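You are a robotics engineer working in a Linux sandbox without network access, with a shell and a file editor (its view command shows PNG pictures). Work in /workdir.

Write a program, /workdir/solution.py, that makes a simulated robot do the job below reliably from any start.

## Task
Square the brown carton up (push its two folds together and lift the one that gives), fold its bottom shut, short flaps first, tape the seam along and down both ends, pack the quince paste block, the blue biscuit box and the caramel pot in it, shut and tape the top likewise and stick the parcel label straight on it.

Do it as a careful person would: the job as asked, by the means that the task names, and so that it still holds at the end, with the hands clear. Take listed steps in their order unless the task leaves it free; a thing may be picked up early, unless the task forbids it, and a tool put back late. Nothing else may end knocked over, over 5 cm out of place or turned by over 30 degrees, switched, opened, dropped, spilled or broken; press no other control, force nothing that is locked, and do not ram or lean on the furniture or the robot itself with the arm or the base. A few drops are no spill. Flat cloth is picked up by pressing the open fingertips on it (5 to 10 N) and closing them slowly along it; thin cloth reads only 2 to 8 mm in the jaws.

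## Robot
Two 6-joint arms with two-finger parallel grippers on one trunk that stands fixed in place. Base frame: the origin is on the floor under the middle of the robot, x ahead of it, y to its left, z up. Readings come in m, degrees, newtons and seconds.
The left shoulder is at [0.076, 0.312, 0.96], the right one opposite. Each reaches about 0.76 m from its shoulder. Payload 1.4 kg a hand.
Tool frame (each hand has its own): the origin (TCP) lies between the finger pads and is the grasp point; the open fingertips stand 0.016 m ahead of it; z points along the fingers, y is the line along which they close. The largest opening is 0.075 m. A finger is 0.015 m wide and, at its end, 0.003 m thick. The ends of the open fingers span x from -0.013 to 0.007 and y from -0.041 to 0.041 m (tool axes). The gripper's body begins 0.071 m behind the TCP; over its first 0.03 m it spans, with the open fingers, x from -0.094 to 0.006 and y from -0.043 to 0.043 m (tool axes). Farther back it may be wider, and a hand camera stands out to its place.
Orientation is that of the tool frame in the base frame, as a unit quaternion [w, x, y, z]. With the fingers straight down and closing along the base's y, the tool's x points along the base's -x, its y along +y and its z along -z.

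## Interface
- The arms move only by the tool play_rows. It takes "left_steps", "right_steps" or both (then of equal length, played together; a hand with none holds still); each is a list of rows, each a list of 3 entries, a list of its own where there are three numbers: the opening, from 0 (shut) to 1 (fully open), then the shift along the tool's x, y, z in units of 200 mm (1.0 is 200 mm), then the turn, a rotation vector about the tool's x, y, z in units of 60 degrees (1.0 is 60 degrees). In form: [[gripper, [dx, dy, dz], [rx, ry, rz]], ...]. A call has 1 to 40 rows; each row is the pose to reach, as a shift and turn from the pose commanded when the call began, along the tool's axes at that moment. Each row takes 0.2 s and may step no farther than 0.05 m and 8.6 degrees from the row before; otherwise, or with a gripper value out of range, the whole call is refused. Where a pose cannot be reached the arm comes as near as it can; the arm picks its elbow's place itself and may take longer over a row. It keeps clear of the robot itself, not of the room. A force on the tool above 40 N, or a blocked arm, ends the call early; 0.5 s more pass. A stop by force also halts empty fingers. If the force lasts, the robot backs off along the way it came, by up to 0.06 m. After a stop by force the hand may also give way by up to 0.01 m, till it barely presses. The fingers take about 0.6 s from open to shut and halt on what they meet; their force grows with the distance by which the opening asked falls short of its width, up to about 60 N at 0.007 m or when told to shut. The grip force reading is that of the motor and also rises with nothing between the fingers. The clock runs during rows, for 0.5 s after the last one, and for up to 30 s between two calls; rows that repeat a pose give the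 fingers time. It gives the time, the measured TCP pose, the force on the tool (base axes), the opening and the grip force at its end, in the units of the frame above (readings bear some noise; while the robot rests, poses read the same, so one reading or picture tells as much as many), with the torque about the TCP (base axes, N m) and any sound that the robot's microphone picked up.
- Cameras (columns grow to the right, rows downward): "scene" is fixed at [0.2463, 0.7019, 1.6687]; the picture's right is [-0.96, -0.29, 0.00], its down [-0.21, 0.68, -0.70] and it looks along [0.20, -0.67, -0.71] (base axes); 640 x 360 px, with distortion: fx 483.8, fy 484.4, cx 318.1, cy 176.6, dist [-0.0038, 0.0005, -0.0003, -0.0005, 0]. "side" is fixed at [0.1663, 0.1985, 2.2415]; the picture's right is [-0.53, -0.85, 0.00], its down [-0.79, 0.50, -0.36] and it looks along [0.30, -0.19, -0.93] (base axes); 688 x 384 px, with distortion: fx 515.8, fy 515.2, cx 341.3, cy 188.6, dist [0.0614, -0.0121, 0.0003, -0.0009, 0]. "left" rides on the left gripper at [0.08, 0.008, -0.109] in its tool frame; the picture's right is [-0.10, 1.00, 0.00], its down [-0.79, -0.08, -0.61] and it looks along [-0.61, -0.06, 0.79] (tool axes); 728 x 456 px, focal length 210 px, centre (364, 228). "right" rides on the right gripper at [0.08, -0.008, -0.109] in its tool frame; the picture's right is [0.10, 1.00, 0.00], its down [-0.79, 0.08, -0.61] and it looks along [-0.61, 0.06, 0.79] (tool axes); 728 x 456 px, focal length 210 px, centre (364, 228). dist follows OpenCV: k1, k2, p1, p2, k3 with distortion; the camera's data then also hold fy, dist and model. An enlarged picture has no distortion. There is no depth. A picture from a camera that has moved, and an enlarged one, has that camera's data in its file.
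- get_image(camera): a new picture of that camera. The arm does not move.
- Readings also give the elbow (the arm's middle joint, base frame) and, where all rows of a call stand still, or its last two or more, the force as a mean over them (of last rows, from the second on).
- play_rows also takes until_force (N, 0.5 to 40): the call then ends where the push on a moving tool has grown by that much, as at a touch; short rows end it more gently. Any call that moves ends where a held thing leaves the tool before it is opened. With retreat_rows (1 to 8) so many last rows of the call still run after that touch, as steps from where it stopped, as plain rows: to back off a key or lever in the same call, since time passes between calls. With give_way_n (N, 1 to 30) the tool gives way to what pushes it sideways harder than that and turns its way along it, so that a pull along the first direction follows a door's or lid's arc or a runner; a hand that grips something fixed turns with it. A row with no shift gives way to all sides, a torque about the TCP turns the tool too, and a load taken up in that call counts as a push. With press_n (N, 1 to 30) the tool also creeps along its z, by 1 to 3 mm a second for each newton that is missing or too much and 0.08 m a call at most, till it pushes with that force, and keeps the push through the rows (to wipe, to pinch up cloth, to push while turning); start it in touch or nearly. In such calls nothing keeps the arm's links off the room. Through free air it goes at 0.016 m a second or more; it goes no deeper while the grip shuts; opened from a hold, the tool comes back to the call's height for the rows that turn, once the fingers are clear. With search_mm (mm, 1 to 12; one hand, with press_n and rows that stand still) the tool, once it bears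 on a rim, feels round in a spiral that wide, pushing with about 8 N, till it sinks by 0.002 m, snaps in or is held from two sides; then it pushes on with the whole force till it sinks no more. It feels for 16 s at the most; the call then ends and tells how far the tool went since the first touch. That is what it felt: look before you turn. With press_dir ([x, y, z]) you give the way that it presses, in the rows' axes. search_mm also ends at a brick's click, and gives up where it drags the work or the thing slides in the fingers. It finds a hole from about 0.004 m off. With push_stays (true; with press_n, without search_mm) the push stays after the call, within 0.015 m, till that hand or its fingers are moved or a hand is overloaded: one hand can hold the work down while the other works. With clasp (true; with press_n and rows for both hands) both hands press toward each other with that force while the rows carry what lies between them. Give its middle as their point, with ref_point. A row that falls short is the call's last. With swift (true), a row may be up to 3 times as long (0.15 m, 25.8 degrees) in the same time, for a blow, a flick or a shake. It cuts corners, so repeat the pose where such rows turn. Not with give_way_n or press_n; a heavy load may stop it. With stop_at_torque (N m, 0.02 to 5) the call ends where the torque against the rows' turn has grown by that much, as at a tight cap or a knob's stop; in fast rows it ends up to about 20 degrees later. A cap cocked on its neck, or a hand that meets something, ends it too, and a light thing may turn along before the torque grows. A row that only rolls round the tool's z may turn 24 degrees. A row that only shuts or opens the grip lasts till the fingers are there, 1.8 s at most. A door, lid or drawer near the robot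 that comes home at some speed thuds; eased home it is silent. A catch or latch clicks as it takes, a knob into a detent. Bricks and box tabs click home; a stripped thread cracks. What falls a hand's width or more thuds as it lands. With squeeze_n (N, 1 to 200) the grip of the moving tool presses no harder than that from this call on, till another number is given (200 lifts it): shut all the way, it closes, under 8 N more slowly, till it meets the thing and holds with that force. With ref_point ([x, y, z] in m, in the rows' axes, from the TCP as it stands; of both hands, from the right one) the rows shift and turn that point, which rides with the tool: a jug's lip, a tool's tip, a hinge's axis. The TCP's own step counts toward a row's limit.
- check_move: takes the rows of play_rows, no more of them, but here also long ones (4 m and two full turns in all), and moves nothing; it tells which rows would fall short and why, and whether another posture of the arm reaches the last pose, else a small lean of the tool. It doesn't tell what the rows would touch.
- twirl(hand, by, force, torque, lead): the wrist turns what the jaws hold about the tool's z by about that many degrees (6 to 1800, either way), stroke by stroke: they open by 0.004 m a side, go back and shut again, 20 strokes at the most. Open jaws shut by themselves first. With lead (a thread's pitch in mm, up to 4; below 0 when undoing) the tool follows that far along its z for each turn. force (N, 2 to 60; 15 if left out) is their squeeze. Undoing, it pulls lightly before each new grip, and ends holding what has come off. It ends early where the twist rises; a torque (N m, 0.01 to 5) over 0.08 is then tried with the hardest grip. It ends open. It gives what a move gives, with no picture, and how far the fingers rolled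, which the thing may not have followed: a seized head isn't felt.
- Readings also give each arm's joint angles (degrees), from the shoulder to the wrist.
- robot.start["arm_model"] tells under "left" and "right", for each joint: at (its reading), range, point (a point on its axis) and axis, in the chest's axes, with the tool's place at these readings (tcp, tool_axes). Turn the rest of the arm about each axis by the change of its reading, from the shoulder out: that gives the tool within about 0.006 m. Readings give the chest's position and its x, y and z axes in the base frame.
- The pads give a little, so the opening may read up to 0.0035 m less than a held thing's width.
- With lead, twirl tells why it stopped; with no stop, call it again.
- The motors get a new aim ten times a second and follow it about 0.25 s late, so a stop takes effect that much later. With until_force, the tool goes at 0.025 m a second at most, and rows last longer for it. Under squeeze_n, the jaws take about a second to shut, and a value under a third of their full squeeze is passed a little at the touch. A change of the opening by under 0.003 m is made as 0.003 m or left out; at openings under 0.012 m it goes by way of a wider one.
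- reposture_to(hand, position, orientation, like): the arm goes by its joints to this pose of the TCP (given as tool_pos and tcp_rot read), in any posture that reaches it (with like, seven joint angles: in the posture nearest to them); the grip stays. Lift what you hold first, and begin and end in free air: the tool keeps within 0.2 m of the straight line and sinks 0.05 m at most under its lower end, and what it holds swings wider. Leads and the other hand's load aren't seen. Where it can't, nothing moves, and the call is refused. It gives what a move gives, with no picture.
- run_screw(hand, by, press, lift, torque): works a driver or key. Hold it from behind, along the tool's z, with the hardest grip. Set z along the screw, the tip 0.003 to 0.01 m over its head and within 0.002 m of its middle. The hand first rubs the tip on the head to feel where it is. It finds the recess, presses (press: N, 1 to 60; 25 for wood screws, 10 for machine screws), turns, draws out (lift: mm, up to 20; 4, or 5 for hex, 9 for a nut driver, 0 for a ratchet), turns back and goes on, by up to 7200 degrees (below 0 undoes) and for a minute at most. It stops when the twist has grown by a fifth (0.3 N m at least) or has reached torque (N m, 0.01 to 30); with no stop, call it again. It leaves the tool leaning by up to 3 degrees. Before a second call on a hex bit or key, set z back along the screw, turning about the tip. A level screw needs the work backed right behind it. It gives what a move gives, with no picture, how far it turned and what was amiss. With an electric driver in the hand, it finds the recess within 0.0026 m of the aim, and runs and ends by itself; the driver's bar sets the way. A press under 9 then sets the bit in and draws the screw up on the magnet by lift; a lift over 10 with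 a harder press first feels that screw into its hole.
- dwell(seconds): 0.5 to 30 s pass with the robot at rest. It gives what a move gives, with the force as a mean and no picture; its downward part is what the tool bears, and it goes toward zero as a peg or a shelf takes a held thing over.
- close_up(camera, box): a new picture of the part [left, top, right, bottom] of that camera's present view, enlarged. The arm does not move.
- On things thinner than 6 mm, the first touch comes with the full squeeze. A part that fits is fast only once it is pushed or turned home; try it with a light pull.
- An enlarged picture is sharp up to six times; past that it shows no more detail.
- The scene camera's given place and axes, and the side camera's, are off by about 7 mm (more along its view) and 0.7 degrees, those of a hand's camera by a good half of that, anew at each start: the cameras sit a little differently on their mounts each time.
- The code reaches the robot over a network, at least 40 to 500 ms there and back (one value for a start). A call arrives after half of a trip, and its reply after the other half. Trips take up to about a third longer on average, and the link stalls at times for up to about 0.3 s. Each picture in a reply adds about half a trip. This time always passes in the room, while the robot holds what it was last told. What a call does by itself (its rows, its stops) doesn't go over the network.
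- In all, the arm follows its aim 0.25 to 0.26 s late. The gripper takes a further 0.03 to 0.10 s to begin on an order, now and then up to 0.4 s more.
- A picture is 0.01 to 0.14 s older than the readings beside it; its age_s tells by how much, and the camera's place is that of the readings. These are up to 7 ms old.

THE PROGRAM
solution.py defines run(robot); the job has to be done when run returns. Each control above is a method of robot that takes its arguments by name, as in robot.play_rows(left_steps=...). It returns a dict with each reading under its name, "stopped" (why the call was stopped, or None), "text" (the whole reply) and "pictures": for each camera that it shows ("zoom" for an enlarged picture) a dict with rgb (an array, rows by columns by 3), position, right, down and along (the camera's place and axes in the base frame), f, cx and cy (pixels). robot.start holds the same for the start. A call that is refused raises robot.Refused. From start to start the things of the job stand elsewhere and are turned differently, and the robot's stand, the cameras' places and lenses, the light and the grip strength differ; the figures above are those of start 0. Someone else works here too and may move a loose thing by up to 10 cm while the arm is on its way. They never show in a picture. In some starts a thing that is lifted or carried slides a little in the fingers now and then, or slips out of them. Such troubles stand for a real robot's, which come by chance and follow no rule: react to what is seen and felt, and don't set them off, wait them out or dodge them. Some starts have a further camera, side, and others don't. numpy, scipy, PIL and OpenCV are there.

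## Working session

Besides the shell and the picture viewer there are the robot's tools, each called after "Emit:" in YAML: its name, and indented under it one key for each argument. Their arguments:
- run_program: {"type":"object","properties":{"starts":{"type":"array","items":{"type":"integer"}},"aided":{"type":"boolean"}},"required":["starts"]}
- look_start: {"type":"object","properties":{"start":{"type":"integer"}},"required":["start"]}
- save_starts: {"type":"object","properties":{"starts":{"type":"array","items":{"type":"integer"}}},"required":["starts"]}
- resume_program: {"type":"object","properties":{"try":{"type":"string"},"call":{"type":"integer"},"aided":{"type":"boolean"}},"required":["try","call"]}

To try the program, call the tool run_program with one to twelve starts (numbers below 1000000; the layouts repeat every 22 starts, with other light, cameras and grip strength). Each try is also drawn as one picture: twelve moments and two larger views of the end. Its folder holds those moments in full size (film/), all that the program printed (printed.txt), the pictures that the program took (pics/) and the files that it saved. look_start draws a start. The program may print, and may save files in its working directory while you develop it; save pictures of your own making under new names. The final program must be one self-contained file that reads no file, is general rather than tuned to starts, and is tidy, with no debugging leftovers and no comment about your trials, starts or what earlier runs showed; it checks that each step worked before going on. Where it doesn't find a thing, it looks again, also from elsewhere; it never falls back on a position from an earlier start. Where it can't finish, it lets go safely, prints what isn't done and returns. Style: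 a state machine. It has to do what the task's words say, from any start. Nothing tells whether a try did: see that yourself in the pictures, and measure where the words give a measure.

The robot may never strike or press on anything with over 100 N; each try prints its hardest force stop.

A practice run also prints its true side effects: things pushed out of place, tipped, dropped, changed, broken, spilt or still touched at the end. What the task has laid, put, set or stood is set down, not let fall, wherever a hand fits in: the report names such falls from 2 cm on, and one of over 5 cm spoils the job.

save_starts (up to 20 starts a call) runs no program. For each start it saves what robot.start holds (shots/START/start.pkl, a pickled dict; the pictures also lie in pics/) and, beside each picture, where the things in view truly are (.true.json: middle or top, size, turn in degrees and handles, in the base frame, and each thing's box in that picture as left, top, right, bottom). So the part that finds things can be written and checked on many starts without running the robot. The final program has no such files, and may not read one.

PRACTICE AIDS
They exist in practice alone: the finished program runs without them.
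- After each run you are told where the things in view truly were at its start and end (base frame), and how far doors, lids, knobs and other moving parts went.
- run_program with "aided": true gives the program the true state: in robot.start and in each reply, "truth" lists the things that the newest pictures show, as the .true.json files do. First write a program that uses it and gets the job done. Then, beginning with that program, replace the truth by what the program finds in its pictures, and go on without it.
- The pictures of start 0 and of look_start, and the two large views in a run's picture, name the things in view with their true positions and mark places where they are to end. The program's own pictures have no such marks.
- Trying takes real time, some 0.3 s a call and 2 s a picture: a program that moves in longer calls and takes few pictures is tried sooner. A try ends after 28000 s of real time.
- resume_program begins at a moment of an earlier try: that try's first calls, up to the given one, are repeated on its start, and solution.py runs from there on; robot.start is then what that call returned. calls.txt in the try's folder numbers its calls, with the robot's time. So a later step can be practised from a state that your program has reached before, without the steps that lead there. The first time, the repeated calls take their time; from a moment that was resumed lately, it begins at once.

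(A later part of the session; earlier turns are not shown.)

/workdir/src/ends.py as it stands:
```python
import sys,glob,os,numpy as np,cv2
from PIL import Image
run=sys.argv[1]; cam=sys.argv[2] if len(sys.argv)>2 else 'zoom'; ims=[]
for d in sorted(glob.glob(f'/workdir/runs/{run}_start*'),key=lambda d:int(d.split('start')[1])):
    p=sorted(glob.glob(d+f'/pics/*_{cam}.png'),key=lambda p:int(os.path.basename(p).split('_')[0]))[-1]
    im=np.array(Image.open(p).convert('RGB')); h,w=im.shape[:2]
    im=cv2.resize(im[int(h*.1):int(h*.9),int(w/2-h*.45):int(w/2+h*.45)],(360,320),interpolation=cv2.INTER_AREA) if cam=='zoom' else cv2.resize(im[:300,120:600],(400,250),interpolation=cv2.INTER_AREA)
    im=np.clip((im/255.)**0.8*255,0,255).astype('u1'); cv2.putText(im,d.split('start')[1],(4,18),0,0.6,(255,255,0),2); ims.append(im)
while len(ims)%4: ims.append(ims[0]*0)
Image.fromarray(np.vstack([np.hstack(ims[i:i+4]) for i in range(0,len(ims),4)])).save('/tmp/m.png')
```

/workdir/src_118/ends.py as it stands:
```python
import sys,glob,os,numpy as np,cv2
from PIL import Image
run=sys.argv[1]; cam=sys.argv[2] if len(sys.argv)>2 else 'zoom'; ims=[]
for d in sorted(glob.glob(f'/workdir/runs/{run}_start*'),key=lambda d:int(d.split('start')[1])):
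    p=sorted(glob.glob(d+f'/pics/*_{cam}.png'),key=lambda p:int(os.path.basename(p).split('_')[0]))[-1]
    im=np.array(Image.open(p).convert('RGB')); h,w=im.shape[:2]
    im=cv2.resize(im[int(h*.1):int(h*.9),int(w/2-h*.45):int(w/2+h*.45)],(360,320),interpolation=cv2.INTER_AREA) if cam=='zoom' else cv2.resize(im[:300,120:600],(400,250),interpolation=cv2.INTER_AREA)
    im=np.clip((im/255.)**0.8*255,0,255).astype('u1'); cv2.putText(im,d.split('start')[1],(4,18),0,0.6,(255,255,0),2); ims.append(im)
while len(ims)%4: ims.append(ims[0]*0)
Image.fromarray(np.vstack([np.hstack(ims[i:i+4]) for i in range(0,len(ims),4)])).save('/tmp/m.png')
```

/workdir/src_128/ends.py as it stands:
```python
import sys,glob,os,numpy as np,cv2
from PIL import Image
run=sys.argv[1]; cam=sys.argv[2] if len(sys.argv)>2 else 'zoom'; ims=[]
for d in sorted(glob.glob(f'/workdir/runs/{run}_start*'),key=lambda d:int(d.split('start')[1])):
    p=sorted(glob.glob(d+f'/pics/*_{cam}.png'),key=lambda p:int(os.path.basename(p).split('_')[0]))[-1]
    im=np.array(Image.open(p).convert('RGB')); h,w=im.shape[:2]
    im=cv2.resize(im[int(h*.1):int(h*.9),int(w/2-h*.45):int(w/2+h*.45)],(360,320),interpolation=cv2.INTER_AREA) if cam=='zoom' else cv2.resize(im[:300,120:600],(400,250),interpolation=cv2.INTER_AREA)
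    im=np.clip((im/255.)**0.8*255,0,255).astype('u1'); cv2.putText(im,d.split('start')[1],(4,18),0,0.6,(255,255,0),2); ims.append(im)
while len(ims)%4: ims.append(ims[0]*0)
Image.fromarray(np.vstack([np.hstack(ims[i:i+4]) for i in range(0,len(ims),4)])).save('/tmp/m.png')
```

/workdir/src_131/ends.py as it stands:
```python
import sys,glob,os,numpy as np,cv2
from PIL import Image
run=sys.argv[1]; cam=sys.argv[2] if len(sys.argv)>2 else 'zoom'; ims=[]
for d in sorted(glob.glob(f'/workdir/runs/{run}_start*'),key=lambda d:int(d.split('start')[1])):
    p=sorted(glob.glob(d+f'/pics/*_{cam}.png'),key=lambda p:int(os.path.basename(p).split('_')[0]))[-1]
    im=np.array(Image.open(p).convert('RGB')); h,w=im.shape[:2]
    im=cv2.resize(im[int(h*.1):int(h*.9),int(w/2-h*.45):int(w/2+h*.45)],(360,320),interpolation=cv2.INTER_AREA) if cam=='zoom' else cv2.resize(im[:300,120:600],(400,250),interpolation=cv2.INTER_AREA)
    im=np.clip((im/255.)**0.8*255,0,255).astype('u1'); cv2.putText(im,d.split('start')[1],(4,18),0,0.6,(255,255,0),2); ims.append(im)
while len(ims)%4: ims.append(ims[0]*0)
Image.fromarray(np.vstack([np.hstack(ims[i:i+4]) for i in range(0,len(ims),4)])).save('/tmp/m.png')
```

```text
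truly, parts that move: brown carton left bottom flap turns from 90 (shut) to 0 (open) degrees: 0 at the start, -0.1 to 117.8 on the way, 89.7 at the end; brown carton front bottom flap turns from 90 (shut) to 0 (open) degrees: 0 at the start, -0.7 to 90.4 on the way, 90 at the end; brown carton left wall turns from 90 (shut) to 0 (open) degrees: 2 at the start, 2 to 135 on the way, 89.9 at the end; brown carton left top flap turns from 90 (shut) to 0 (open) degrees: 0 at the start, -74.2 to 117.4 on the way, 89.9 at the end; brown carton back bottom flap turns from 90 (shut) to 0 (open) degrees: 0 at the start, -11.6 to 90.4 on the way, 90 at the end; brown carton front top flap turns from 90 (shut) to 0 (open) degrees: 0 at the start, -22.5 to 90.4 on the way, 90.2 at the end; brown carton back wall turns from 90 (shut) to 0 (open) degrees: 178 at the start, 45 to 178 on the way, 90.1 at the end; brown carton back top flap turns from 90 (shut) to 0 (open) degrees: 0 at the start, -13.2 to 90.4 on the way, 90.2 at the end
The job is done.

start 164: the program ran to its end; ended at 1081 s after 564 calls; force stops 0; side effects: none; picture: runs/133_start164/film.png
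truly, at the start (base frame, m): brown carton middle [0.455, -0.154, 0.742], turned -81.0 degrees; quince paste block middle [0.459, 0.045, 0.758], turned -88.0 degrees; brown carton inside top [0.411, -0.161, 0.813], turned -81.0 degrees; blue biscuit box middle [0.495, 0.232, 0.761], turned -64.0 degrees; caramel pot middle [0.326, 0.126, 0.764], turned -66.0 degrees; parcel label middle [0.642, 0.044, 0.815], turned -95.0 degrees; brown carton left bottom flap middle [0.368, -0.133, 0.748], turned to 0.0 degrees (shut 90.0, open 0.0); brown carton front bottom flap middle [0.37, -0.168, 0.742], turned to 0.0 degrees (shut 90.0, open 0.0); brown carton left wall middle [0.45, -0.119, 0.748], turned to 2.0 degrees (shut 90.0, open 0.0); brown carton back bottom flap middle [0.393, -0.306, 0.751], turned to 0.0 degrees (shut 90.0, open 0.0); brown carton right bottom flap middle [0.403, -0.34, 0.744], turned to -0.0 degrees (shut 90.0, open 0.0); brown carton back wall middle [0.478, -0.292, 0.751], turned to 178.0 degrees (shut 90.0, open 0.0); brown carton left top flap middle [0.531, -0.106, 0.748], turned to 0.0 degrees (shut 90.0, open 0.0); brown carton right wall middle [0.484, -0.327, 0.744], turned to 2.0 degrees (shut 90.0, open 0.0); brown carton front top flap middle [0.541, -0.14, 0.742], turned to 0.0 degrees (shut 90.0, open 0.0); brown carton back top flap middle [0.563, -0.278, 0.751], turned to 0.0 degrees (shut 90.0, open 0.0)
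truly, at the end (base frame, m): brown carton middle [0.512, -0.104, 0.792], turned -10.0 degrees; quince paste block middle [0.517, -0.178, 0.806], turned 171.0 degrees; blue biscuit box middle [0.533, -0.18, 0.768], turned 171.0 degrees; caramel pot middle [0.439, -0.165, 0.771], turned -44.0 degrees; parcel label middle [0.506, -0.145, 0.845], turned -99.0 degrees; brown carton left top flap middle [0.431, -0.163, 0.839], turned to 89.9 degrees (shut 90.0, open 0.0); brown carton back top flap middle [0.495, -0.211, 0.843], turned to 90.2 degrees (shut 90.0, open 0.0); brown carton left wall middle [0.395, -0.157, 0.792], turned to 89.7 degrees (shut 90.0, open 0.0); brown carton back wall middle [0.489, -0.246, 0.792], turned to 90.3 degrees (shut 90.0, open 0.0); brown carton front top flap middle [0.507, -0.139, 0.843], turned to 90.2 degrees (shut 90.0, open 0.0); brown carton right top flap middle [0.571, -0.187, 0.839], turned to 89.9 degrees (shut 90.0, open 0.0); brown carton left bottom flap middle [0.431, -0.163, 0.745], turned to 89.7 degrees (shut 90.0, open 0.0); brown carton back bottom flap middle [0.495, -0.211, 0.742], turned to 90.0 degrees (shut 90.0, open 0.0); red tape gun middle [0.507, -0.505, 0.769], turned -5.0 degrees; brown carton right wall middle [0.606, -0.193, 0.792], turned to 89.7 degrees (shut 90.0, open 0.0); brown carton front bottom flap middle [0.507, -0.139, 0.742], turned to 90.0 degrees (shut 90.0, open 0.0)
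truly, parts that move: brown carton left bottom flap turns from 90 (shut) to 0 (open) degrees: 0 at the start, 0 to 117.4 on the way, 89.7 at the end; brown carton front bottom flap turns from 90 (shut) to 0 (open) degrees: 0 at the start, 0 to 90.4 on the way, 90 at the end; brown carton left wall turns from 90 (shut) to 0 (open) degrees: 2 at the start, 2 to 135 on the way, 89.7 at the end; brown carton back bottom flap turns from 90 (shut) to 0 (open) degrees: 0 at the start, -12.5 to 90.4 on the way, 90 at the end; brown carton right bottom flap turns from 90 (shut) to 0 (open) degrees: -0 at the start, -0 to 117.6 on the way, 89.7 at the end; brown carton back wall turns from 90 (shut) to 0 (open) degrees: 178 at the start, 45 to 178 on the way, 90.3 at the end; brown carton left top flap turns from 90 (shut) to 0 (open) degrees: 0 at the start, -76.5 to 118 on the way, 89.9 at the end; brown carton right wall turns from 90 (shut) to 0 (open) degrees: 2 at the start, 2 to 135 on the way, 89.7 at the end
The job is done.

start 165: the program ran to its end; ended at 950 s after 567 calls; force stops 0; side effects: none; picture: runs/133_start165/film.png
truly, at the start (base frame, m): brown carton middle [0.486, -0.162, 0.742], turned -90.0 degrees; quince paste block middle [0.439, 0.041, 0.758], turned -58.0 degrees; brown carton inside top [0.441, -0.161, 0.813], turned -90.0 degrees; blue biscuit box middle [0.517, 0.211, 0.761], turned 54.0 degrees; caramel pot middle [0.538, 0.083, 0.764], turned 161.0 degrees; parcel label middle [0.696, 0.039, 0.815], turned -100.0 degrees; brown carton left bottom flap middle [0.404, -0.126, 0.748], turned to 0.0 degrees (shut 90.0, open 0.0); brown carton front bottom flap middle [0.399, -0.161, 0.742], turned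 to 0.0 degrees (shut 90.0, open 0.0); brown carton back bottom flap middle [0.399, -0.301, 0.751], turned to 0.0 degrees (shut 90.0, open 0.0); brown carton left wall middle [0.486, -0.127, 0.748], turned to 2.0 degrees (shut 90.0, open 0.0); brown carton back wall middle [0.485, -0.302, 0.751], turned to 178.0 degrees (shut 90.0, open 0.0); brown carton left top flap middle [0.568, -0.127, 0.748], turned to 0.0 degrees (shut 90.0, open 0.0); brown carton front top flap middle [0.572, -0.162, 0.742], turned to 0.0 degrees (shut 90.0, open 0.0); brown carton back top flap middle [0.571, -0.302, 0.751], turned to 0.0 degrees (shut 90.0, open 0.0)
truly, at the end (base frame, m): brown carton middle [0.485, -0.108, 0.792], turned -9.0 degrees; quince paste block middle [0.527, -0.189, 0.807], turned 171.0 degrees; brown carton inside top [0.474, -0.179, 0.748], turned -9.0 degrees; blue biscuit box middle [0.503, -0.185, 0.768], turned 171.0 degrees; caramel pot middle [0.411, -0.173, 0.771], turned -29.0 degrees; parcel label middle [0.479, -0.151, 0.845], turned -98.0 degrees; brown carton left top flap middle [0.404, -0.168, 0.839], turned to 89.9 degrees (shut 90.0, open 0.0); brown carton back top flap middle [0.469, -0.215, 0.843], turned to 90.2 degrees (shut 90.0, open 0.0); brown carton back wall middle [0.463, -0.25, 0.792], turned to 90.4 degrees (shut 90.0, open 0.0); brown carton left wall middle [0.369, -0.163, 0.792], turned to 89.6 degrees (shut 90.0, open 0.0); brown carton front top flap middle [0.479, -0.144, 0.843], turned to 90.2 degrees (shut 90.0, open 0.0); brown carton right top flap middle [0.544, -0.191, 0.839], turned to 89.9 degrees (shut 90.0, open 0.0); brown carton left bottom flap middle [0.404, -0.168, 0.745], turned to 89.7 degrees (shut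 90.0, open 0.0); brown carton back bottom flap middle [0.469, -0.215, 0.742], turned to 90.0 degrees (shut 90.0, open 0.0); brown carton right wall middle [0.58, -0.196, 0.792], turned to 89.6 degrees (shut 90.0, open 0.0); brown carton front bottom flap middle [0.479, -0.144, 0.742], turned to 90.0 degrees (shut 90.0, open 0.0)
truly, parts that move: brown carton left bottom flap turns from 90 (shut) to 0 (open) degrees: 0 at the start, 0 to 117.5 on the way, 89.7 at the end; brown carton front bottom flap turns from 90 (shut) to 0 (open) degrees: 0 at the start, -1.2 to 90.4 on the way, 90 at the end; brown carton back bottom flap turns from 90 (shut) to 0 (open) degrees: 0 at the start, -12.4 to 90.4 on the way, 90 at the end; brown carton left wall turns from 90 (shut) to 0 (open) degrees: 2 at the start, 2 to 135 on the way, 89.6 at the end; brown carton back wall turns from 90 (shut) to 0 (open) degrees: 178 at the start, 45 to 178 on the way, 90.4 at the end; brown carton left top flap turns from 90 (shut) to 0 (open) degrees: 0 at the start, -69.8 to 117.7 on the way, 89.9 at the end; brown carton front top flap turns from 90 (shut) to 0 (open) degrees: 0 at the start, -20.4 to 90.4 on the way, 90.2 at the end; brown carton back top flap turns from 90 (shut) to 0 (open) degrees: 0 at the start, -16.3 to 90.4 on the way, 90.2 at the end
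The job is done.

start 166: the program ran to its end; ended at 948 s after 527 calls; force stops 0; side effects: none; picture: runs/133_start166/film.png
truly, at the start (base frame, m): brown carton middle [0.411, -0.28, 0.742], turned -92.0 degrees; quince paste block middle [0.375, -0.099, 0.758], turned 145.0 degrees; brown carton inside top [0.367, -0.279, 0.813], turned -92.0 degrees; blue biscuit box middle [0.512, -0.082, 0.761], turned -44.0 degrees; caramel pot middle [0.483, 0.109, 0.764], turned -102.0 degrees; parcel label middle [0.651, -0.144, 0.815], turned -88.0 degrees; brown carton left bottom flap middle [0.33, -0.242, 0.748], turned to 0.0 degrees (shut 90.0, open 0.0); brown carton front bottom flap middle [0.325, -0.277, 0.742], turned to 0.0 degrees (shut 90.0, open 0.0); brown carton left wall middle [0.413, -0.245, 0.748], turned to 2.0 degrees (shut 90.0, open 0.0); brown carton back bottom flap middle [0.32, -0.417, 0.751], turned to 0.0 degrees (shut 90.0, open 0.0); brown carton back wall middle [0.406, -0.42, 0.751], turned to 178.0 degrees (shut 90.0, open 0.0); brown carton left top flap middle [0.495, -0.248, 0.748], turned to 0.0 degrees (shut 90.0, open 0.0); brown carton front top flap middle [0.498, -0.284, 0.742], turned to 0.0 degrees (shut 90.0, open 0.0); brown carton back top flap middle [0.492, -0.423, 0.751], turned to 0.0 degrees (shut 90.0, open 0.0); label feeder middle [0.677, -0.144, 0.777], turned -88.0 degrees
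truly, at the end (base frame, m): brown carton middle [0.505, -0.188, 0.792], turned -20.0 degrees; quince paste block middle [0.502, -0.265, 0.806], turned -20.0 degrees; brown carton inside top [0.481, -0.256, 0.748], turned -20.0 degrees; blue biscuit box middle [0.505, -0.264, 0.767], turned 161.0 degrees; caramel pot middle [0.421, -0.241, 0.771], turned 173.0 degrees; parcel label middle [0.49, -0.231, 0.845], turned -110.0 degrees; brown carton left top flap middle [0.414, -0.232, 0.839], turned to 89.9 degrees (shut 90.0, open 0.0); brown carton back top flap middle [0.47, -0.29, 0.843], turned to 90.2 degrees (shut 90.0, open 0.0); brown carton front top flap middle [0.493, -0.222, 0.843], turned to 90.2 degrees (shut 90.0, open 0.0); brown carton left wall middle [0.381, -0.22, 0.792], turned to 89.5 degrees (shut 90.0, open 0.0); brown carton back wall middle [0.458, -0.324, 0.792], turned to 90.5 degrees (shut 90.0, open 0.0); brown carton right top flap middle [0.548, -0.28, 0.839], turned to 89.9 degrees (shut 90.0, open 0.0); brown carton left bottom flap middle [0.414, -0.232, 0.745], turned to 89.7 degrees (shut 90.0, open 0.0); brown carton back bottom flap middle [0.47, -0.29, 0.742], turned to 90.0 degrees (shut 90.0, open 0.0); brown carton right wall middle [0.582, -0.292, 0.792], turned to 89.5 degrees (shut 90.0, open 0.0); brown carton front bottom flap middle [0.493, -0.222, 0.742], turned to 90.0 degrees (shut 90.0, open 0.0)
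truly, parts that move: brown carton left bottom flap turns from 90 (shut) to 0 (open) degrees: 0 at the start, 0 to 118 on the way, 89.7 at the end; brown carton front bottom flap turns from 90 (shut) to 0 (open) degrees: 0 at the start, -0.7 to 90.4 on the way, 90 at the end; brown carton left wall turns from 90 (shut) to 0 (open) degrees: 2 at the start, 2 to 135 on the way, 89.5 at the end; brown carton back bottom flap turns from 90 (shut) to 0 (open) degrees: 0 at the start, -12.4 to 90.4 on the way, 90 at the end; brown carton back wall turns from 90 (shut) to 0 (open) degrees: 178 at the start, 45 to 178 on the way, 90.5 at the end; brown carton left top flap turns from 90 (shut) to 0 (open) degrees: 0 at the start, -77.4 to 117.7 on the way, 89.9 at the end; brown carton front top flap turns from 90 (shut) to 0 (open) degrees: 0 at the start, -18.9 to 90.4 on the way, 90.2 at the end; brown carton back top flap turns from 90 (shut) to 0 (open) degrees: 0 at the start, -15.6 to 90.4 on the way, 90.2 at the end
The job is done.

start 167: the program ran to its end; ended at 944 s after 548 calls; force stops 0; side effects: none; picture: runs/133_start167/film.png
truly, at the start (base frame, m): brown carton middle [0.475, -0.08, 0.742], turned -90.0 degrees; quince paste block middle [0.361, 0.182, 0.758], turned -178.0 degrees; brown carton inside top [0.43, -0.08, 0.813], turned -90.0 degrees; blue biscuit box middle [0.61, 0.275, 0.761], turned -114.0 degrees; caramel pot middle [0.45, 0.358, 0.764], turned 125.0 degrees; parcel label middle [0.665, 0.11, 0.815], turned -90.0 degrees; brown carton front bottom flap middle [0.389, -0.08, 0.742], turned to 0.0 degrees (shut 90.0, open 0.0); brown carton left bottom flap middle [0.393, -0.045, 0.748], turned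 to 0.0 degrees (shut 90.0, open 0.0); brown carton back bottom flap middle [0.389, -0.22, 0.751], turned to 0.0 degrees (shut 90.0, open 0.0); brown carton right bottom flap middle [0.393, -0.255, 0.744], turned to -0.0 degrees (shut 90.0, open 0.0); brown carton left wall middle [0.475, -0.045, 0.748], turned to 2.0 degrees (shut 90.0, open 0.0); brown carton back wall middle [0.475, -0.22, 0.751], turned to 178.0 degrees (shut 90.0, open 0.0); brown carton right wall middle [0.475, -0.255, 0.744], turned to 2.0 degrees (shut 90.0, open 0.0); brown carton left top flap middle [0.557, -0.045, 0.748], turned to 0.0 degrees (shut 90.0, open 0.0); brown carton front top flap middle [0.561, -0.08, 0.742], turned to 0.0 degrees (shut 90.0, open 0.0); brown carton back top flap middle [0.561, -0.22, 0.751], turned to 0.0 degrees (shut 90.0, open 0.0)
truly, at the end (base frame, m): brown carton middle [0.497, -0.109, 0.792], turned -9.0 degrees; quince paste block middle [0.506, -0.185, 0.806], turned -8.0 degrees; parcel label middle [0.495, -0.153, 0.846], turned -99.0 degrees; brown carton left top flap middle [0.416, -0.17, 0.839], turned to 89.9 degrees (shut 90.0, open 0.0); brown carton back top flap middle [0.481, -0.216, 0.843], turned to 90.2 degrees (shut 90.0, open 0.0); brown carton back wall middle [0.475, -0.252, 0.792], turned to 90.3 degrees (shut 90.0, open 0.0); brown carton left wall middle [0.381, -0.164, 0.792], turned to 89.7 degrees (shut 90.0, open 0.0); brown carton front top flap middle [0.491, -0.145, 0.843], turned to 90.2 degrees (shut 90.0, open 0.0); brown carton right top flap middle [0.557, -0.191, 0.839], turned to 89.9 degrees (shut 90.0, open 0.0); brown carton back bottom flap middle [0.481, -0.216, 0.742], turned to 90.0 degrees (shut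 90.0, open 0.0); red tape gun middle [0.518, -0.476, 0.769], turned 9.0 degrees; brown carton right wall middle [0.592, -0.197, 0.792], turned to 89.7 degrees (shut 90.0, open 0.0)
truly, parts that move: brown carton front bottom flap turns from 90 (shut) to 0 (open) degrees: 0 at the start, 0 to 90.4 on the way, 90 at the end; brown carton left bottom flap turns from 90 (shut) to 0 (open) degrees: 0 at the start, -0.1 to 118.2 on the way, 89.7 at the end; brown carton back bottom flap turns from 90 (shut) to 0 (open) degrees: 0 at the start, -11.5 to 90.4 on the way, 90 at the end; brown carton right bottom flap turns from 90 (shut) to 0 (open) degrees: -0 at the start, -0 to 117.3 on the way, 89.7 at the end; brown carton left wall turns from 90 (shut) to 0 (open) degrees: 2 at the start, 2 to 135 on the way, 89.7 at the end; brown carton back wall turns from 90 (shut) to 0 (open) degrees: 178 at the start, 45 to 178 on the way, 90.3 at the end; brown carton right wall turns from 90 (shut) to 0 (open) degrees: 2 at the start, 2 to 135 on the way, 89.7 at the end; brown carton left top flap turns from 90 (shut) to 0 (open) degrees: 0 at the start, -76.1 to 117 on the way, 89.9 at the end
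tape: stopped in row 6 (right hand): the held thing left the tool; the commanded pose is now the measured one
The job is done.

start 168: the program ran to its end; ended at 1103 s after 635 calls; force stops 0; side effects: none; picture: runs/133_start168/film.png
truly, at the start (base frame, m): brown carton middle [0.475, -0.18, 0.742], turned -90.0 degrees; quince paste block middle [0.586, 0.156, 0.758], turned 172.0 degrees; brown carton inside top [0.43, -0.18, 0.813], turned -90.0 degrees; blue biscuit box middle [0.396, 0.177, 0.761], turned 178.0 degrees; caramel pot middle [0.63, -0.091, 0.764], turned -176.0 degrees; parcel label middle [0.665, 0.01, 0.815], turned -90.0 degrees; brown carton back bottom flap middle [0.389, -0.32, 0.751], turned to 0.0 degrees (shut 90.0, open 0.0); brown carton front bottom flap middle [0.389, -0.18, 0.742], turned to 0.0 degrees (shut 90.0, open 0.0); brown carton left bottom flap middle [0.393, -0.145, 0.748], turned to 0.0 degrees (shut 90.0, open 0.0); brown carton right bottom flap middle [0.392, -0.355, 0.744], turned to -0.0 degrees (shut 90.0, open 0.0); brown carton back wall middle [0.475, -0.32, 0.751], turned to 178.0 degrees (shut 90.0, open 0.0); brown carton left wall middle [0.475, -0.145, 0.748], turned to 2.0 degrees (shut 90.0, open 0.0); brown carton right wall middle [0.475, -0.355, 0.744], turned to 2.0 degrees (shut 90.0, open 0.0); brown carton back top flap middle [0.561, -0.32, 0.751], turned to 0.0 degrees (shut 90.0, open 0.0); brown carton front top flap middle [0.561, -0.18, 0.742], turned to 0.0 degrees (shut 90.0, open 0.0); brown carton left top flap middle [0.557, -0.145, 0.748], turned to 0.0 degrees (shut 90.0, open 0.0)
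truly, at the end (base frame, m): brown carton middle [0.507, -0.102, 0.792], turned -9.0 degrees; quince paste block middle [0.512, -0.179, 0.806], turned -10.0 degrees; parcel label middle [0.501, -0.142, 0.845], turned -99.0 degrees; brown carton left top flap middle [0.426, -0.161, 0.839], turned to 89.9 degrees (shut 90.0, open 0.0); brown carton back top flap middle [0.49, -0.208, 0.843], turned to 90.2 degrees (shut 90.0, open 0.0); brown carton back wall middle [0.484, -0.243, 0.792], turned to 90.3 degrees (shut 90.0, open 0.0); brown carton left wall middle [0.39, -0.155, 0.792], turned to 89.7 degrees (shut 90.0, open 0.0); brown carton front top flap middle [0.501, -0.137, 0.843], turned to 90.2 degrees (shut 90.0, open 0.0); brown carton right top flap middle [0.566, -0.184, 0.839], turned to 89.9 degrees (shut 90.0, open 0.0); brown carton back bottom flap middle [0.49, -0.208, 0.742], turned to 90.0 degrees (shut 90.0, open 0.0); brown carton right wall middle [0.601, -0.19, 0.792], turned to 89.7 degrees (shut 90.0, open 0.0)
truly, parts that move: brown carton back bottom flap turns from 90 (shut) to 0 (open) degrees: 0 at the start, -12.2 to 90.4 on the way, 90 at the end; brown carton front bottom flap turns from 90 (shut) to 0 (open) degrees: 0 at the start, -0.8 to 90.3 on the way, 90 at the end; brown carton left bottom flap turns from 90 (shut) to 0 (open) degrees: 0 at the start, 0 to 117.4 on the way, 89.7 at the end; brown carton right bottom flap turns from 90 (shut) to 0 (open) degrees: -0 at the start, -0 to 117.4 on the way, 89.7 at the end; brown carton back wall turns from 90 (shut) to 0 (open) degrees: 178 at the start, 45 to 178 on the way, 90.3 at the end; brown carton left wall turns from 90 (shut) to 0 (open) degrees: 2 at the start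, 2 to 135 on the way, 89.7 at the end; brown carton right wall turns from 90 (shut) to 0 (open) degrees: 2 at the start, 2 to 135 on the way, 89.7 at the end; brown carton back top flap turns from 90 (shut) to 0 (open) degrees: 0 at the start, -15.5 to 90.4 on the way, 90.2 at the end
tape: stopped in row 8 (right hand): the held thing left the tool; the commanded pose is now the measured one
The job is done.

start 169: the program ran to its end; ended at 918 s after 536 calls; force stops 0; side effects: none; picture: runs/133_start169/film.png
truly, at the start (base frame, m): brown carton middle [0.504, -0.199, 0.742], turned -91.0 degrees; quince paste block middle [0.656, 0.097, 0.758], turned -137.0 degrees; brown carton inside top [0.459, -0.198, 0.813], turned -91.0 degrees; blue biscuit box middle [0.498, 0.011, 0.761], turned -131.0 degrees; caramel pot middle [0.545, 0.233, 0.764], turned -57.0 degrees; parcel label middle [0.708, -0.081, 0.815], turned -90.0 degrees; brown carton left bottom flap middle [0.422, -0.162, 0.748], turned to 0.0 degrees (shut 90.0, open 0.0); brown carton front bottom flap middle [0.417, -0.197, 0.742], turned to 0.0 degrees (shut 90.0, open 0.0); brown carton back bottom flap middle [0.414, -0.337, 0.751], turned to 0.0 degrees (shut 90.0, open 0.0); brown carton left wall middle [0.504, -0.164, 0.748], turned to 2.0 degrees (shut 90.0, open 0.0); brown carton right bottom flap middle [0.417, -0.372, 0.744], turned to -0.0 degrees (shut 90.0, open 0.0); brown carton back wall middle [0.501, -0.339, 0.751], turned to 178.0 degrees (shut 90.0, open 0.0); brown carton left top flap middle [0.587, -0.166, 0.748], turned to 0.0 degrees (shut 90.0, open 0.0); brown carton right wall middle [0.5, -0.374, 0.744], turned to 2.0 degrees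 (shut 90.0, open 0.0); brown carton front top flap middle [0.59, -0.201, 0.742], turned to 0.0 degrees (shut 90.0, open 0.0); brown carton back top flap middle [0.587, -0.341, 0.751], turned to 0.0 degrees (shut 90.0, open 0.0)
truly, at the end (base frame, m): brown carton middle [0.5, -0.105, 0.792], turned -8.0 degrees; quince paste block middle [0.51, -0.18, 0.806], turned 171.0 degrees; brown carton inside top [0.489, -0.176, 0.748], turned -8.0 degrees; blue biscuit box middle [0.517, -0.181, 0.768], turned 172.0 degrees; caramel pot middle [0.425, -0.171, 0.771], turned -155.0 degrees; parcel label middle [0.495, -0.148, 0.845], turned -98.0 degrees; brown carton left top flap middle [0.419, -0.166, 0.839], turned to 89.9 degrees (shut 90.0, open 0.0); brown carton back top flap middle [0.483, -0.212, 0.843], turned to 90.2 degrees (shut 90.0, open 0.0); brown carton back wall middle [0.478, -0.247, 0.792], turned to 89.9 degrees (shut 90.0, open 0.0); brown carton left wall middle [0.383, -0.161, 0.792], turned to 90.1 degrees (shut 90.0, open 0.0); brown carton front top flap middle [0.494, -0.14, 0.843], turned to 90.2 degrees (shut 90.0, open 0.0); brown carton right top flap middle [0.559, -0.186, 0.839], turned to 89.9 degrees (shut 90.0, open 0.0); brown carton left bottom flap middle [0.419, -0.166, 0.745], turned to 89.7 degrees (shut 90.0, open 0.0); brown carton back bottom flap middle [0.483, -0.212, 0.742], turned to 90.0 degrees (shut 90.0, open 0.0); brown carton right wall middle [0.595, -0.192, 0.792], turned to 90.1 degrees (shut 90.0, open 0.0); brown carton front bottom flap middle [0.494, -0.14, 0.742], turned to 90.0 degrees (shut 90.0, open 0.0)
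truly, parts that move: brown carton left bottom flap turns from 90 (shut) to 0 (open) degrees: 0 at the start, 0 to 117.3 on the way, 89.7 at the end; brown carton front bottom flap turns from 90 (shut) to 0 (open) degrees: 0 at the start, -0.9 to 90.4 on the way, 90 at the end; brown carton back bottom flap turns from 90 (shut) to 0 (open) degrees: 0 at the start, -12 to 90.4 on the way, 90 at the end; brown carton left wall turns from 90 (shut) to 0 (open) degrees: 2 at the start, 2 to 135 on the way, 90.1 at the end; brown carton right bottom flap turns from 90 (shut) to 0 (open) degrees: -0 at the start, -0 to 117.7 on the way, 89.7 at the end; brown carton back wall turns from 90 (shut) to 0 (open) degrees: 178 at the start, 45 to 178 on the way, 89.9 at the end; brown carton left top flap turns from 90 (shut) to 0 (open) degrees: 0 at the start, -74.5 to 117.9 on the way, 89.9 at the end; brown carton right wall turns from 90 (shut) to 0 (open) degrees: 2 at the start, 2 to 135 on the way, 90.1 at the end
The job is done.
```

```bash
cd /workdir/src; python3 ends.py 133; ls /workdir/runs/133_start162; cat /workdir/runs/133_start162/printed.txt; wc /workdir/runs/133_start162/calls.txt
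```

```text
calls.txt
film
film.png
pics
printed.txt
solution.py
tape: the tape doesn't stick
tape: the tape doesn't stick
tape: the tape doesn't stick
tape: the carton gives way under the roller
inspect: the carton is not to be seen
inspect: the carton is not to be seen
inspect: the carton is not to be seen
inspect: the carton is not to be seen
inspect: the carton is not to be seen
inspect: the carton is not to be seen
Given up at 'inspect'. Not done: bottom taped, caramel pot packed, biscuit box packed, quince paste block packed, top taped, labelled.
  745  2980 16319 /workdir/runs/133_start162/calls.txt
```

View /workdir/runs/133_start162/film.png

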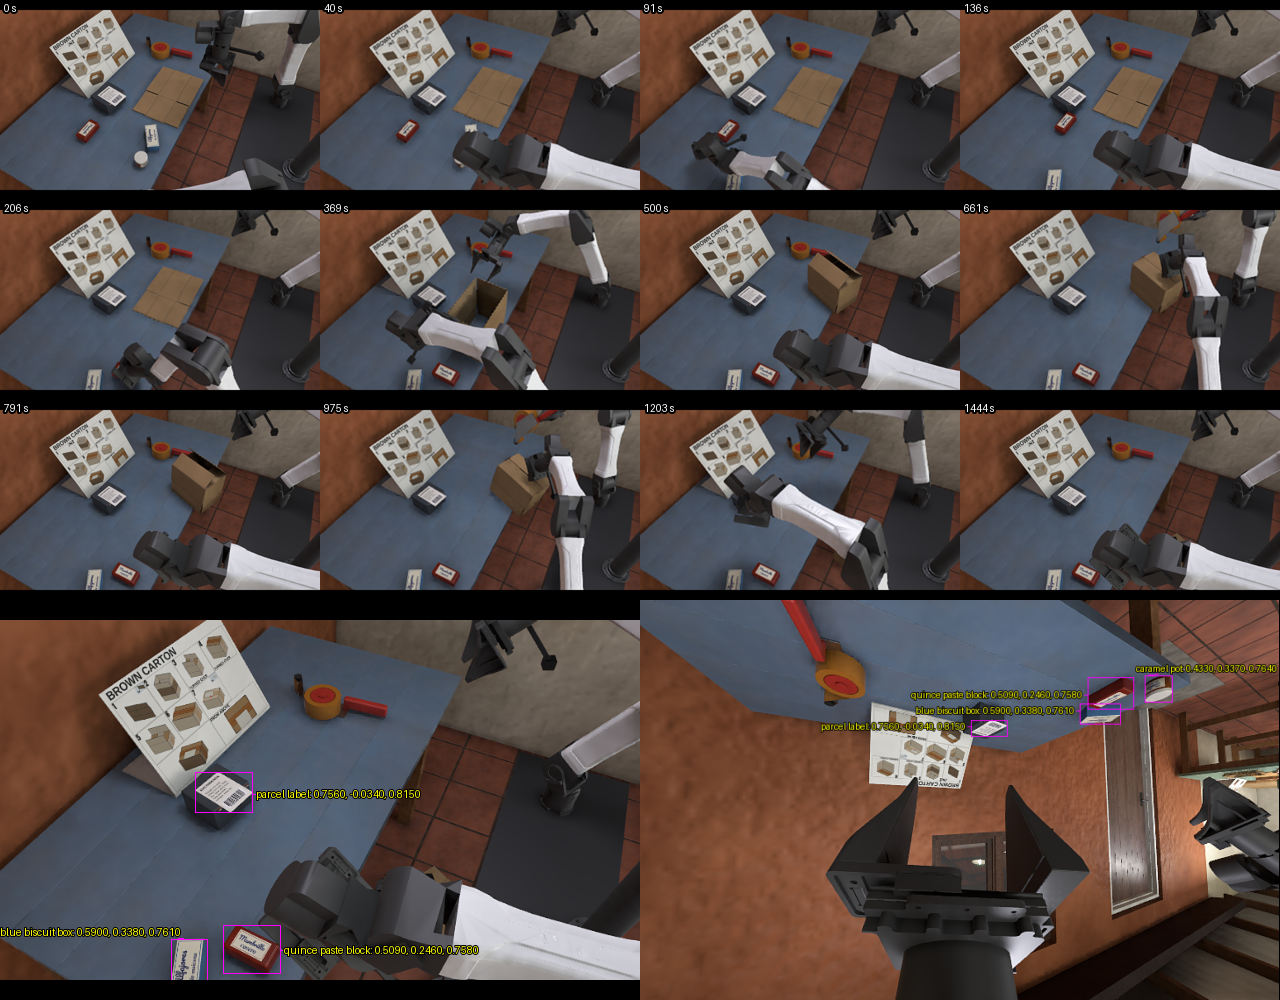

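```bash
cd /workdir/src; cat j_tape.py
```

```text
# ================================================================ taping

RIDING = ROLLER + CARD / 2
GUN_BALLS = vec((0, 0, 0, 0.03), (-0.014, 0.02, 0, 0.028), (-0.109, 0.058, 0, 0.06))


def over_seam(x, y, z, toward_heading, pitch):
    return at_point((x, y, z), aim(toward(toward_heading, pitch), -Z), STRAIGHT_EDGE)


def taping_spot(scene):
    """Where both hands can work on the carton, clear of the feeder and well on the table.

    Only at one distance and bearing from its shoulder can the right arm lead the gun from the far wall to the near one."""
    rig, blocks = scene.rig, scene.obstacles(GUN)
    distance, bearing = (0.39, -28) if scene.legs else (0.442, -26)

    def spot(azimuth, nearer):
        return vec(*(arm_base("right") + rig.shift["right"] + (distance - nearer) * toward(azimuth))[:2], azimuth + bearing)

    def merit(x):
        W = rim_frame(x, scene.legs)
        left = rig.comfort("left", W @ on_left_flap(90), W @ over_seam(-0.055, 0, 0, -12, 50))
        gap = min(clearance(W @ gun_at(0.14, -0.045, 80), GUN_BALLS, blocks),
                  clearance(rig.order("right", W @ flap_pinch(42), -8 * Z), SHUT_HAND, [ROBOT_BODY]) - 0.012,
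                  *(clearance(T, CARTON_BALLS, blocks) for T in slide_way(scene, x)))
        bars_label = not scene.legs and not label_grasp(scene, x)
        return min(10, 9 + left / 3, 200 * (scene.support(x) - 0.075), 400 * gap - 3) - abs(x[1] + 0.18) - 5 * bars_label
    return spot(*max(itertools.product(range(0, 37, 2), (0, 0.01, 0.02)), key=lambda way: merit(spot(*way)) - 90 * way[1]))


class Gun:
    """The tape gun in the right hand; moves put its roller at (x, z) over the seam, with the handle at a rise."""

    def __init__(self, scene):
        self.scene, self.rig = scene, scene.rig
        self.mending = min(scene.box[[4, 6]]) > 70      # some tape is on already, and the roller makes no sound on that
        self.grip, self.bias, self.W = GUN_GRIP, np.zeros(3), scene.rim()

    def within_reach(self, place):
        """This place or, if the arm can't take the gun there with the proper grip, one nearer to the shoulder."""
        way = toward(heading(arm_base("right") - place))
        places = [place + distance * way for distance in np.arange(0, 0.25, 0.01)]
        return next((x for x in places if self.rig.comfort("right", on_table(x) @ GUN_ON_TABLE @ GUN_GRIP) > (-21 if x is places[0] else 0)), place)

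    def grasp(self, goal=None):
        """Takes the handle as nearly with the proper grip as the arm can where the gun lies, or else at its goal."""
        def choose(place):
            S = on_table(place if goal is None else goal)
            return on_table(place), inv(S) @ self.rig.eased("right", S @ GUN_ON_TABLE @ GUN_GRIP)
        return take(self.scene, "right", GUN, choose, 0.022, 200)[1]

    def leave(self, place, G):
        """Lowers or slides the gun to a place, lets go of it and sees how it lies."""
        rig, scene, P = self.rig, self.scene, on_table(place) @ G
        rig.move("right", shifted(P, -0.002 * Z), step=0.008)
        rig.jaws(right=0.055)
        rig.move("right", shifted(P, 0.05 * Z), rig.eased("right", shifted(P, 0.16 * Z)), step=0.02)
        scene.places[GUN] = place
        if not scene.see(GUN, [rig.look("right")]):
            scene.seek(GUN)

    def fetch(self):
        rig, scene = self.rig, self.scene
        G, place = self.grasp(), scene.places[GUN]
        if scene.gun_home is None or not near(place, scene.gun_home, 0.035, 20):
            scene.gun_home = place
        scene.gun_away = True
        if not near(self.within_reach(place), place, 0.005, 1):
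            self.leave(self.within_reach(place), G)
            self.grasp()
        scene.put_back["right"] = self.put_back
        rig.load["right"] = (4.5 * Z, apply(inv(GUN_GRIP), (-0.115, 0.05, 0)))
        rig.move("right", *[rig.order("right", shifted(rig.tool("right"), up * Z)) for up in (0.03, 0.1, 0.2)], step=0.02, carrying=True)
        self.follow()

    def follow(self, *axes):
        """Sees how the gun has slid and swung in the jaws and, along the given axes, where the shut carton stands."""
        view, T = self.rig.look("right"), self.rig.tool("right") @ inv(GUN_GRIP)
        fits = [fit([view], lambda x: [([apply(T, HANDLE_END + x)], (RED,), (OTHER, TOP, WHITE, CARDBOARD, BLUE))],
                    np.zeros(3), (0.015, 0.003, 0.015), (*wide, 15, 8, 4, 3)) for wide in ((), (50, 30))]
        slid, votes = max(fits, key=lambda found: agreement(found[1][0]))
        rim, beyond = (view.project(apply(T, ROLL_RIM + (slid[0], 0, z))) for z in (0, -0.001))
        scale = np.linalg.norm(beyond - rim, axis=1)
        roll = -0.001 * edge_near(view, rim, (beyond - rim) / scale[:, None], 18, (AMBER,), (OTHER, TOP, WHITE, CARDBOARD))[0] / scale
        roller = 1.8 * (np.nanmedian(roll) if np.isfinite(roll).sum() > 4 else 0) - 0.95 * slid[2]
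        swing = math.degrees((roller - slid[2]) / HANDLE_END[:, 0].mean())
        print(' slid', fm(1000 * slid, 1), np.isfinite(roll).sum(), '%.1f a%.0f' % (1000 * roller, swing), votes, end='')
        if agreement(votes[0]) < 0.4:
            raise Trouble("the gun has slipped")
        self.grip = inv(pose((slid[0], 0, roller), rot(Y, swing))) @ GUN_GRIP
        if abs(swing) > 15:
            raise Trouble("the gun has swung in the jaws")
        return self.sight(view, sum(axes)) if axes else None

    def sight(self, view, axes):
        """How far the carton is seen to stand off its supposed place, which is corrected along the axes."""
        boards = apply(inv(self.scene.rim()), standing(self.scene.box, self.scene.legs))
        x, _ = fit([view], lambda x: [(list(apply(self.W @ pose(x[:3], spin(x[3:])), boards)), (CARDBOARD,), (TOP, WHITE))],
                   np.zeros(6), (0.015, 0.015, 0.008, 1.5, 1.5, 4), (20, 12, 6, 3, 3))
        off = apply(pose(x[:3], spin(x[3:])), self.roller()) - self.roller()
        print(' box', fm(1000 * off), _, end='')
        if norm(off) > 0.03:
            raise Trouble("the carton has moved")
        self.W = self.W @ pose(off * axes)
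        return off

    def order(self, x, z, rise, push=(0, 0), aside=0.0):
        T, roller = self.W @ shifted(gun_at(x, z, rise), self.bias + aside * Y) @ self.grip, inv(self.grip)[:3, 3]
        return self.rig.order("right", T, self.W[:3, :3] @ vec(push[0], 0, push[1]), roller, 1.5)

    def roller(self):
        return (inv(self.W) @ self.rig.tool("right") @ inv(self.grip))[:3, 3]

    def to(self, x, z, rise, push=(0, 0), tries=1, step=0.006, **others):
        """Moves the roller and learns from where it gets to; along a push, the carton decides where that is."""
        for _ in range(tries):
            self.rig.go({"right": self.order(x, z, rise, push), **others}, step=step, turn=3, carrying=True)
            off = vec(x, 0, z) - self.roller()
            if off[::2] @ np.sign(push) < -0.014:
                raise Trouble("the carton gives way under the roller")
            off *= (not push[0], 1, not push[1])
            print(' %.0f,%.0f' % (1000 * x, 1000 * z) + fm(1000 * self.roller()) + str(self.rig.heard.count('rip')), end='')
            self.bias = np.clip(self.bias + 0.7 * off, -0.035, 0.035)
            if np.abs(off).max() < 0.004:
                break

    def tape_wall(self, x, heights, rise, forces, **others):
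        """Presses ever harder on an end wall till the tape is heard to rip off its roll, then rolls it on through the heights."""
        before, inward = self.rig.heard.count("rip"), vec(-np.sign(x), 0)
        for force in forces:
            self.to(x, heights[0], rise, force * inward, **others)
            if self.rig.heard.count("rip") > before or self.mending and force >= 4:
                break
        else:
            raise Trouble("the tape doesn't stick")
        for more in (1.5, 2.5):
            for z in heights:
                self.to(x, z, rise, np.clip(force + more, 4, forces[-1]) * inward, tries=3)
            if self.mending or self.rig.heard.count("rip") > before + 2:
                break

    def put_back(self):
        rig, scene, home = self.rig, self.scene, self.scene.gun_home
        place, G = self.within_reach(home), GUN_ON_TABLE @ self.grip
        rig.travel(carrying=True, right=rig.order("right", shifted(on_table(place) @ G, 0.16 * Z)))
        rig.move("right", rig.order("right", shifted(on_table(place) @ G, 0.02 * Z)), step=0.02, carrying=True)
        rig.load["right"] = scene.put_back["right"] = None
        self.leave(place, G)
        if not near(place, home, 0.005, 1):
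            self.leave(home, self.grasp(home))
        scene.gun_away = not near(scene.places[GUN], home, 0.025, 15)


def hold_seam(scene, force):
    """Presses both long flaps shut with a left fingertip on either side of the seam."""
    rig, W = scene.rig, scene.rim()

    def holding(z, down, ahead=0.0):
        return rig.order("left", W @ over_seam(-0.055, 0, z, -12, 50), ahead * W[:3, 0] - down * Z, STRAIGHT_EDGE)
    arrive(scene, {"left": 0.066}, left=holding(0.05, 0))
    rig.go(*[{"left": holding(z, down), "width": {"left": width}} for z, down, width in
             ((0.034, 0, 0.06), (0.03, 6, 0.052), (0.022, 12, 0.044), (0.012, 16, 0.036), (0.002, force, 0.03))], step=0.008, turn=4)
    print('   hold', fm(1000 * apply(inv(W) @ rig.tool('left'), STRAIGHT_EDGE)))
    return lambda ahead, z=0.002, down=force: holding(z, down, ahead)


def lay_tape(scene, gun, holding):
    """Rolls the tape up the far wall, along the seam and down the near wall, and cuts it."""
    rig, W, end = scene.rig, scene.rim(), LONG / 2 + CARD + ROLLER
    gun.W, rig.heard = W, []

    def anchor(z, down=0.0, x=0.0, y=0.058, back=0.0):
        return rig.order("left", W @ over_seam(x, y, z, -55, 32), -down * Z - back * W[:3, 0], STRAIGHT_EDGE)

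    def roll_top(*places):
        for x in places:
            gun.to(x, RIDING, np.interp(x, (-0.09, 0.02, 0.045, 0.08), (45, 71, 82, 76)), (0, -11))
    rig.move("right", gun.order(0.15, 0.03, 64), gun.order(0.14, -0.04, 80), step=0.02)
    gun.follow(X, Y, Z)
    gun.to(0.13, -0.044, 80, tries=3)
    gun.tape_wall(end, (-0.044, -0.03, -0.014), 80, (4, 6, 8), left=holding(6))
    gun.W = gun.W @ pose((gun.roller()[0] - end) / 2 * X)
    gun.to(end, -0.012, 80, (-1, 0), step=0.012, left=holding(0))
    gun.to(0.124, 0.022, 78, tries=2)
    gun.to(0.097, 0.022, 76, tries=3)
    roll_top(0.095, 0.08, 0.06, 0.045)
    rig.move("left", holding(0, down=2), holding(0, 0.03, 0), anchor(0.04, x=-0.08, y=0.09), step=0.015)
    rig.move("left", anchor(0.03), anchor(0.002), anchor(0.002, 16), width=0, step=0.015)
    gun.follow(Y)
    roll_top(0.02, -0.01, -0.04, -0.07, -0.089)
    gun.W = shifted(gun.W, np.clip(gun.roller()[2] - RIDING, -0.008, 0.008) * Z)
    gun.bias = vec(-0.003, gun.bias[1] / 2, -0.006)
    gun.to(-0.1, 0.02, 45, step=0.012)
    nearer = np.clip(gun.follow(Y)[0], -0.007, 0)
    gun.W = gun.W @ pose(nearer * X)
    gun.to(-0.129, 0.018, 45)
    gun.to(-0.126, -0.032, 44, tries=2)
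    gun.tape_wall(-end, (-0.032, -0.016, -0.035, -0.05), 44, (0.8, 2.5, 4, 5.5, 7), left=anchor(0.002, 18, back=3))
    rig.heard = []
    for rise in (52, 58, 64, 70):
        gun.to(-end, -0.05, rise, (4.5, 0))
        if "snap" in rig.heard:
            break
    rig.go({"right": gun.order(-0.15, -0.04, 55), "left": anchor(0.002)}, {"right": gun.order(-0.14, 0.03, 45), "left": anchor(0.03)},
           {"left": anchor(0.06, x=-0.05, y=0.14)}, step=0.02)
    rig.move("right", gun.order(0, 0.04, 45, aside=-0.15))


def tape_seam(scene):
    """Fetches the gun, tapes the seam while the left hand holds it shut, and puts the gun back."""
    gun = Gun(scene)
    gun.fetch()
    scene.rig.travel(carrying=True, right=gun.order(0.12, 0.03, 50, aside=-0.15))
    gun.follow()
    holding = hold_seam(scene, 14 if gun.mending else 23)
    scene.box[4:] = SHUT
    lay_tape(scene, gun, holding)
    print()
    gun.put_back()


def taped(scene, views):
    """Whether the pictures show tape all along the seam and down the near end."""
    W, near = scene.rim(), -LONG / 2 - CARD
    places = [(x, CARD / 2) for x in np.linspace(-0.092, 0.092, 10)] + [(near, z) for z in (-0.012, -0.028)]
    shares = []
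    for x, z in places:
        patch = apply(W, [[(x, y, z) for y in np.linspace(-0.012, 0.012, 7)]])
        facing = [view for view in views if z > 0 or apply(inv(W), view.T[:3, 3])[0] < near - 0.06]
        shares.append(max((np.mean(colour_at(view, view.project(patch)) == AMBER) for view in facing), default=0))
    print('   taped', fm(shares, 1))
    return min(shares) > 0.5
```

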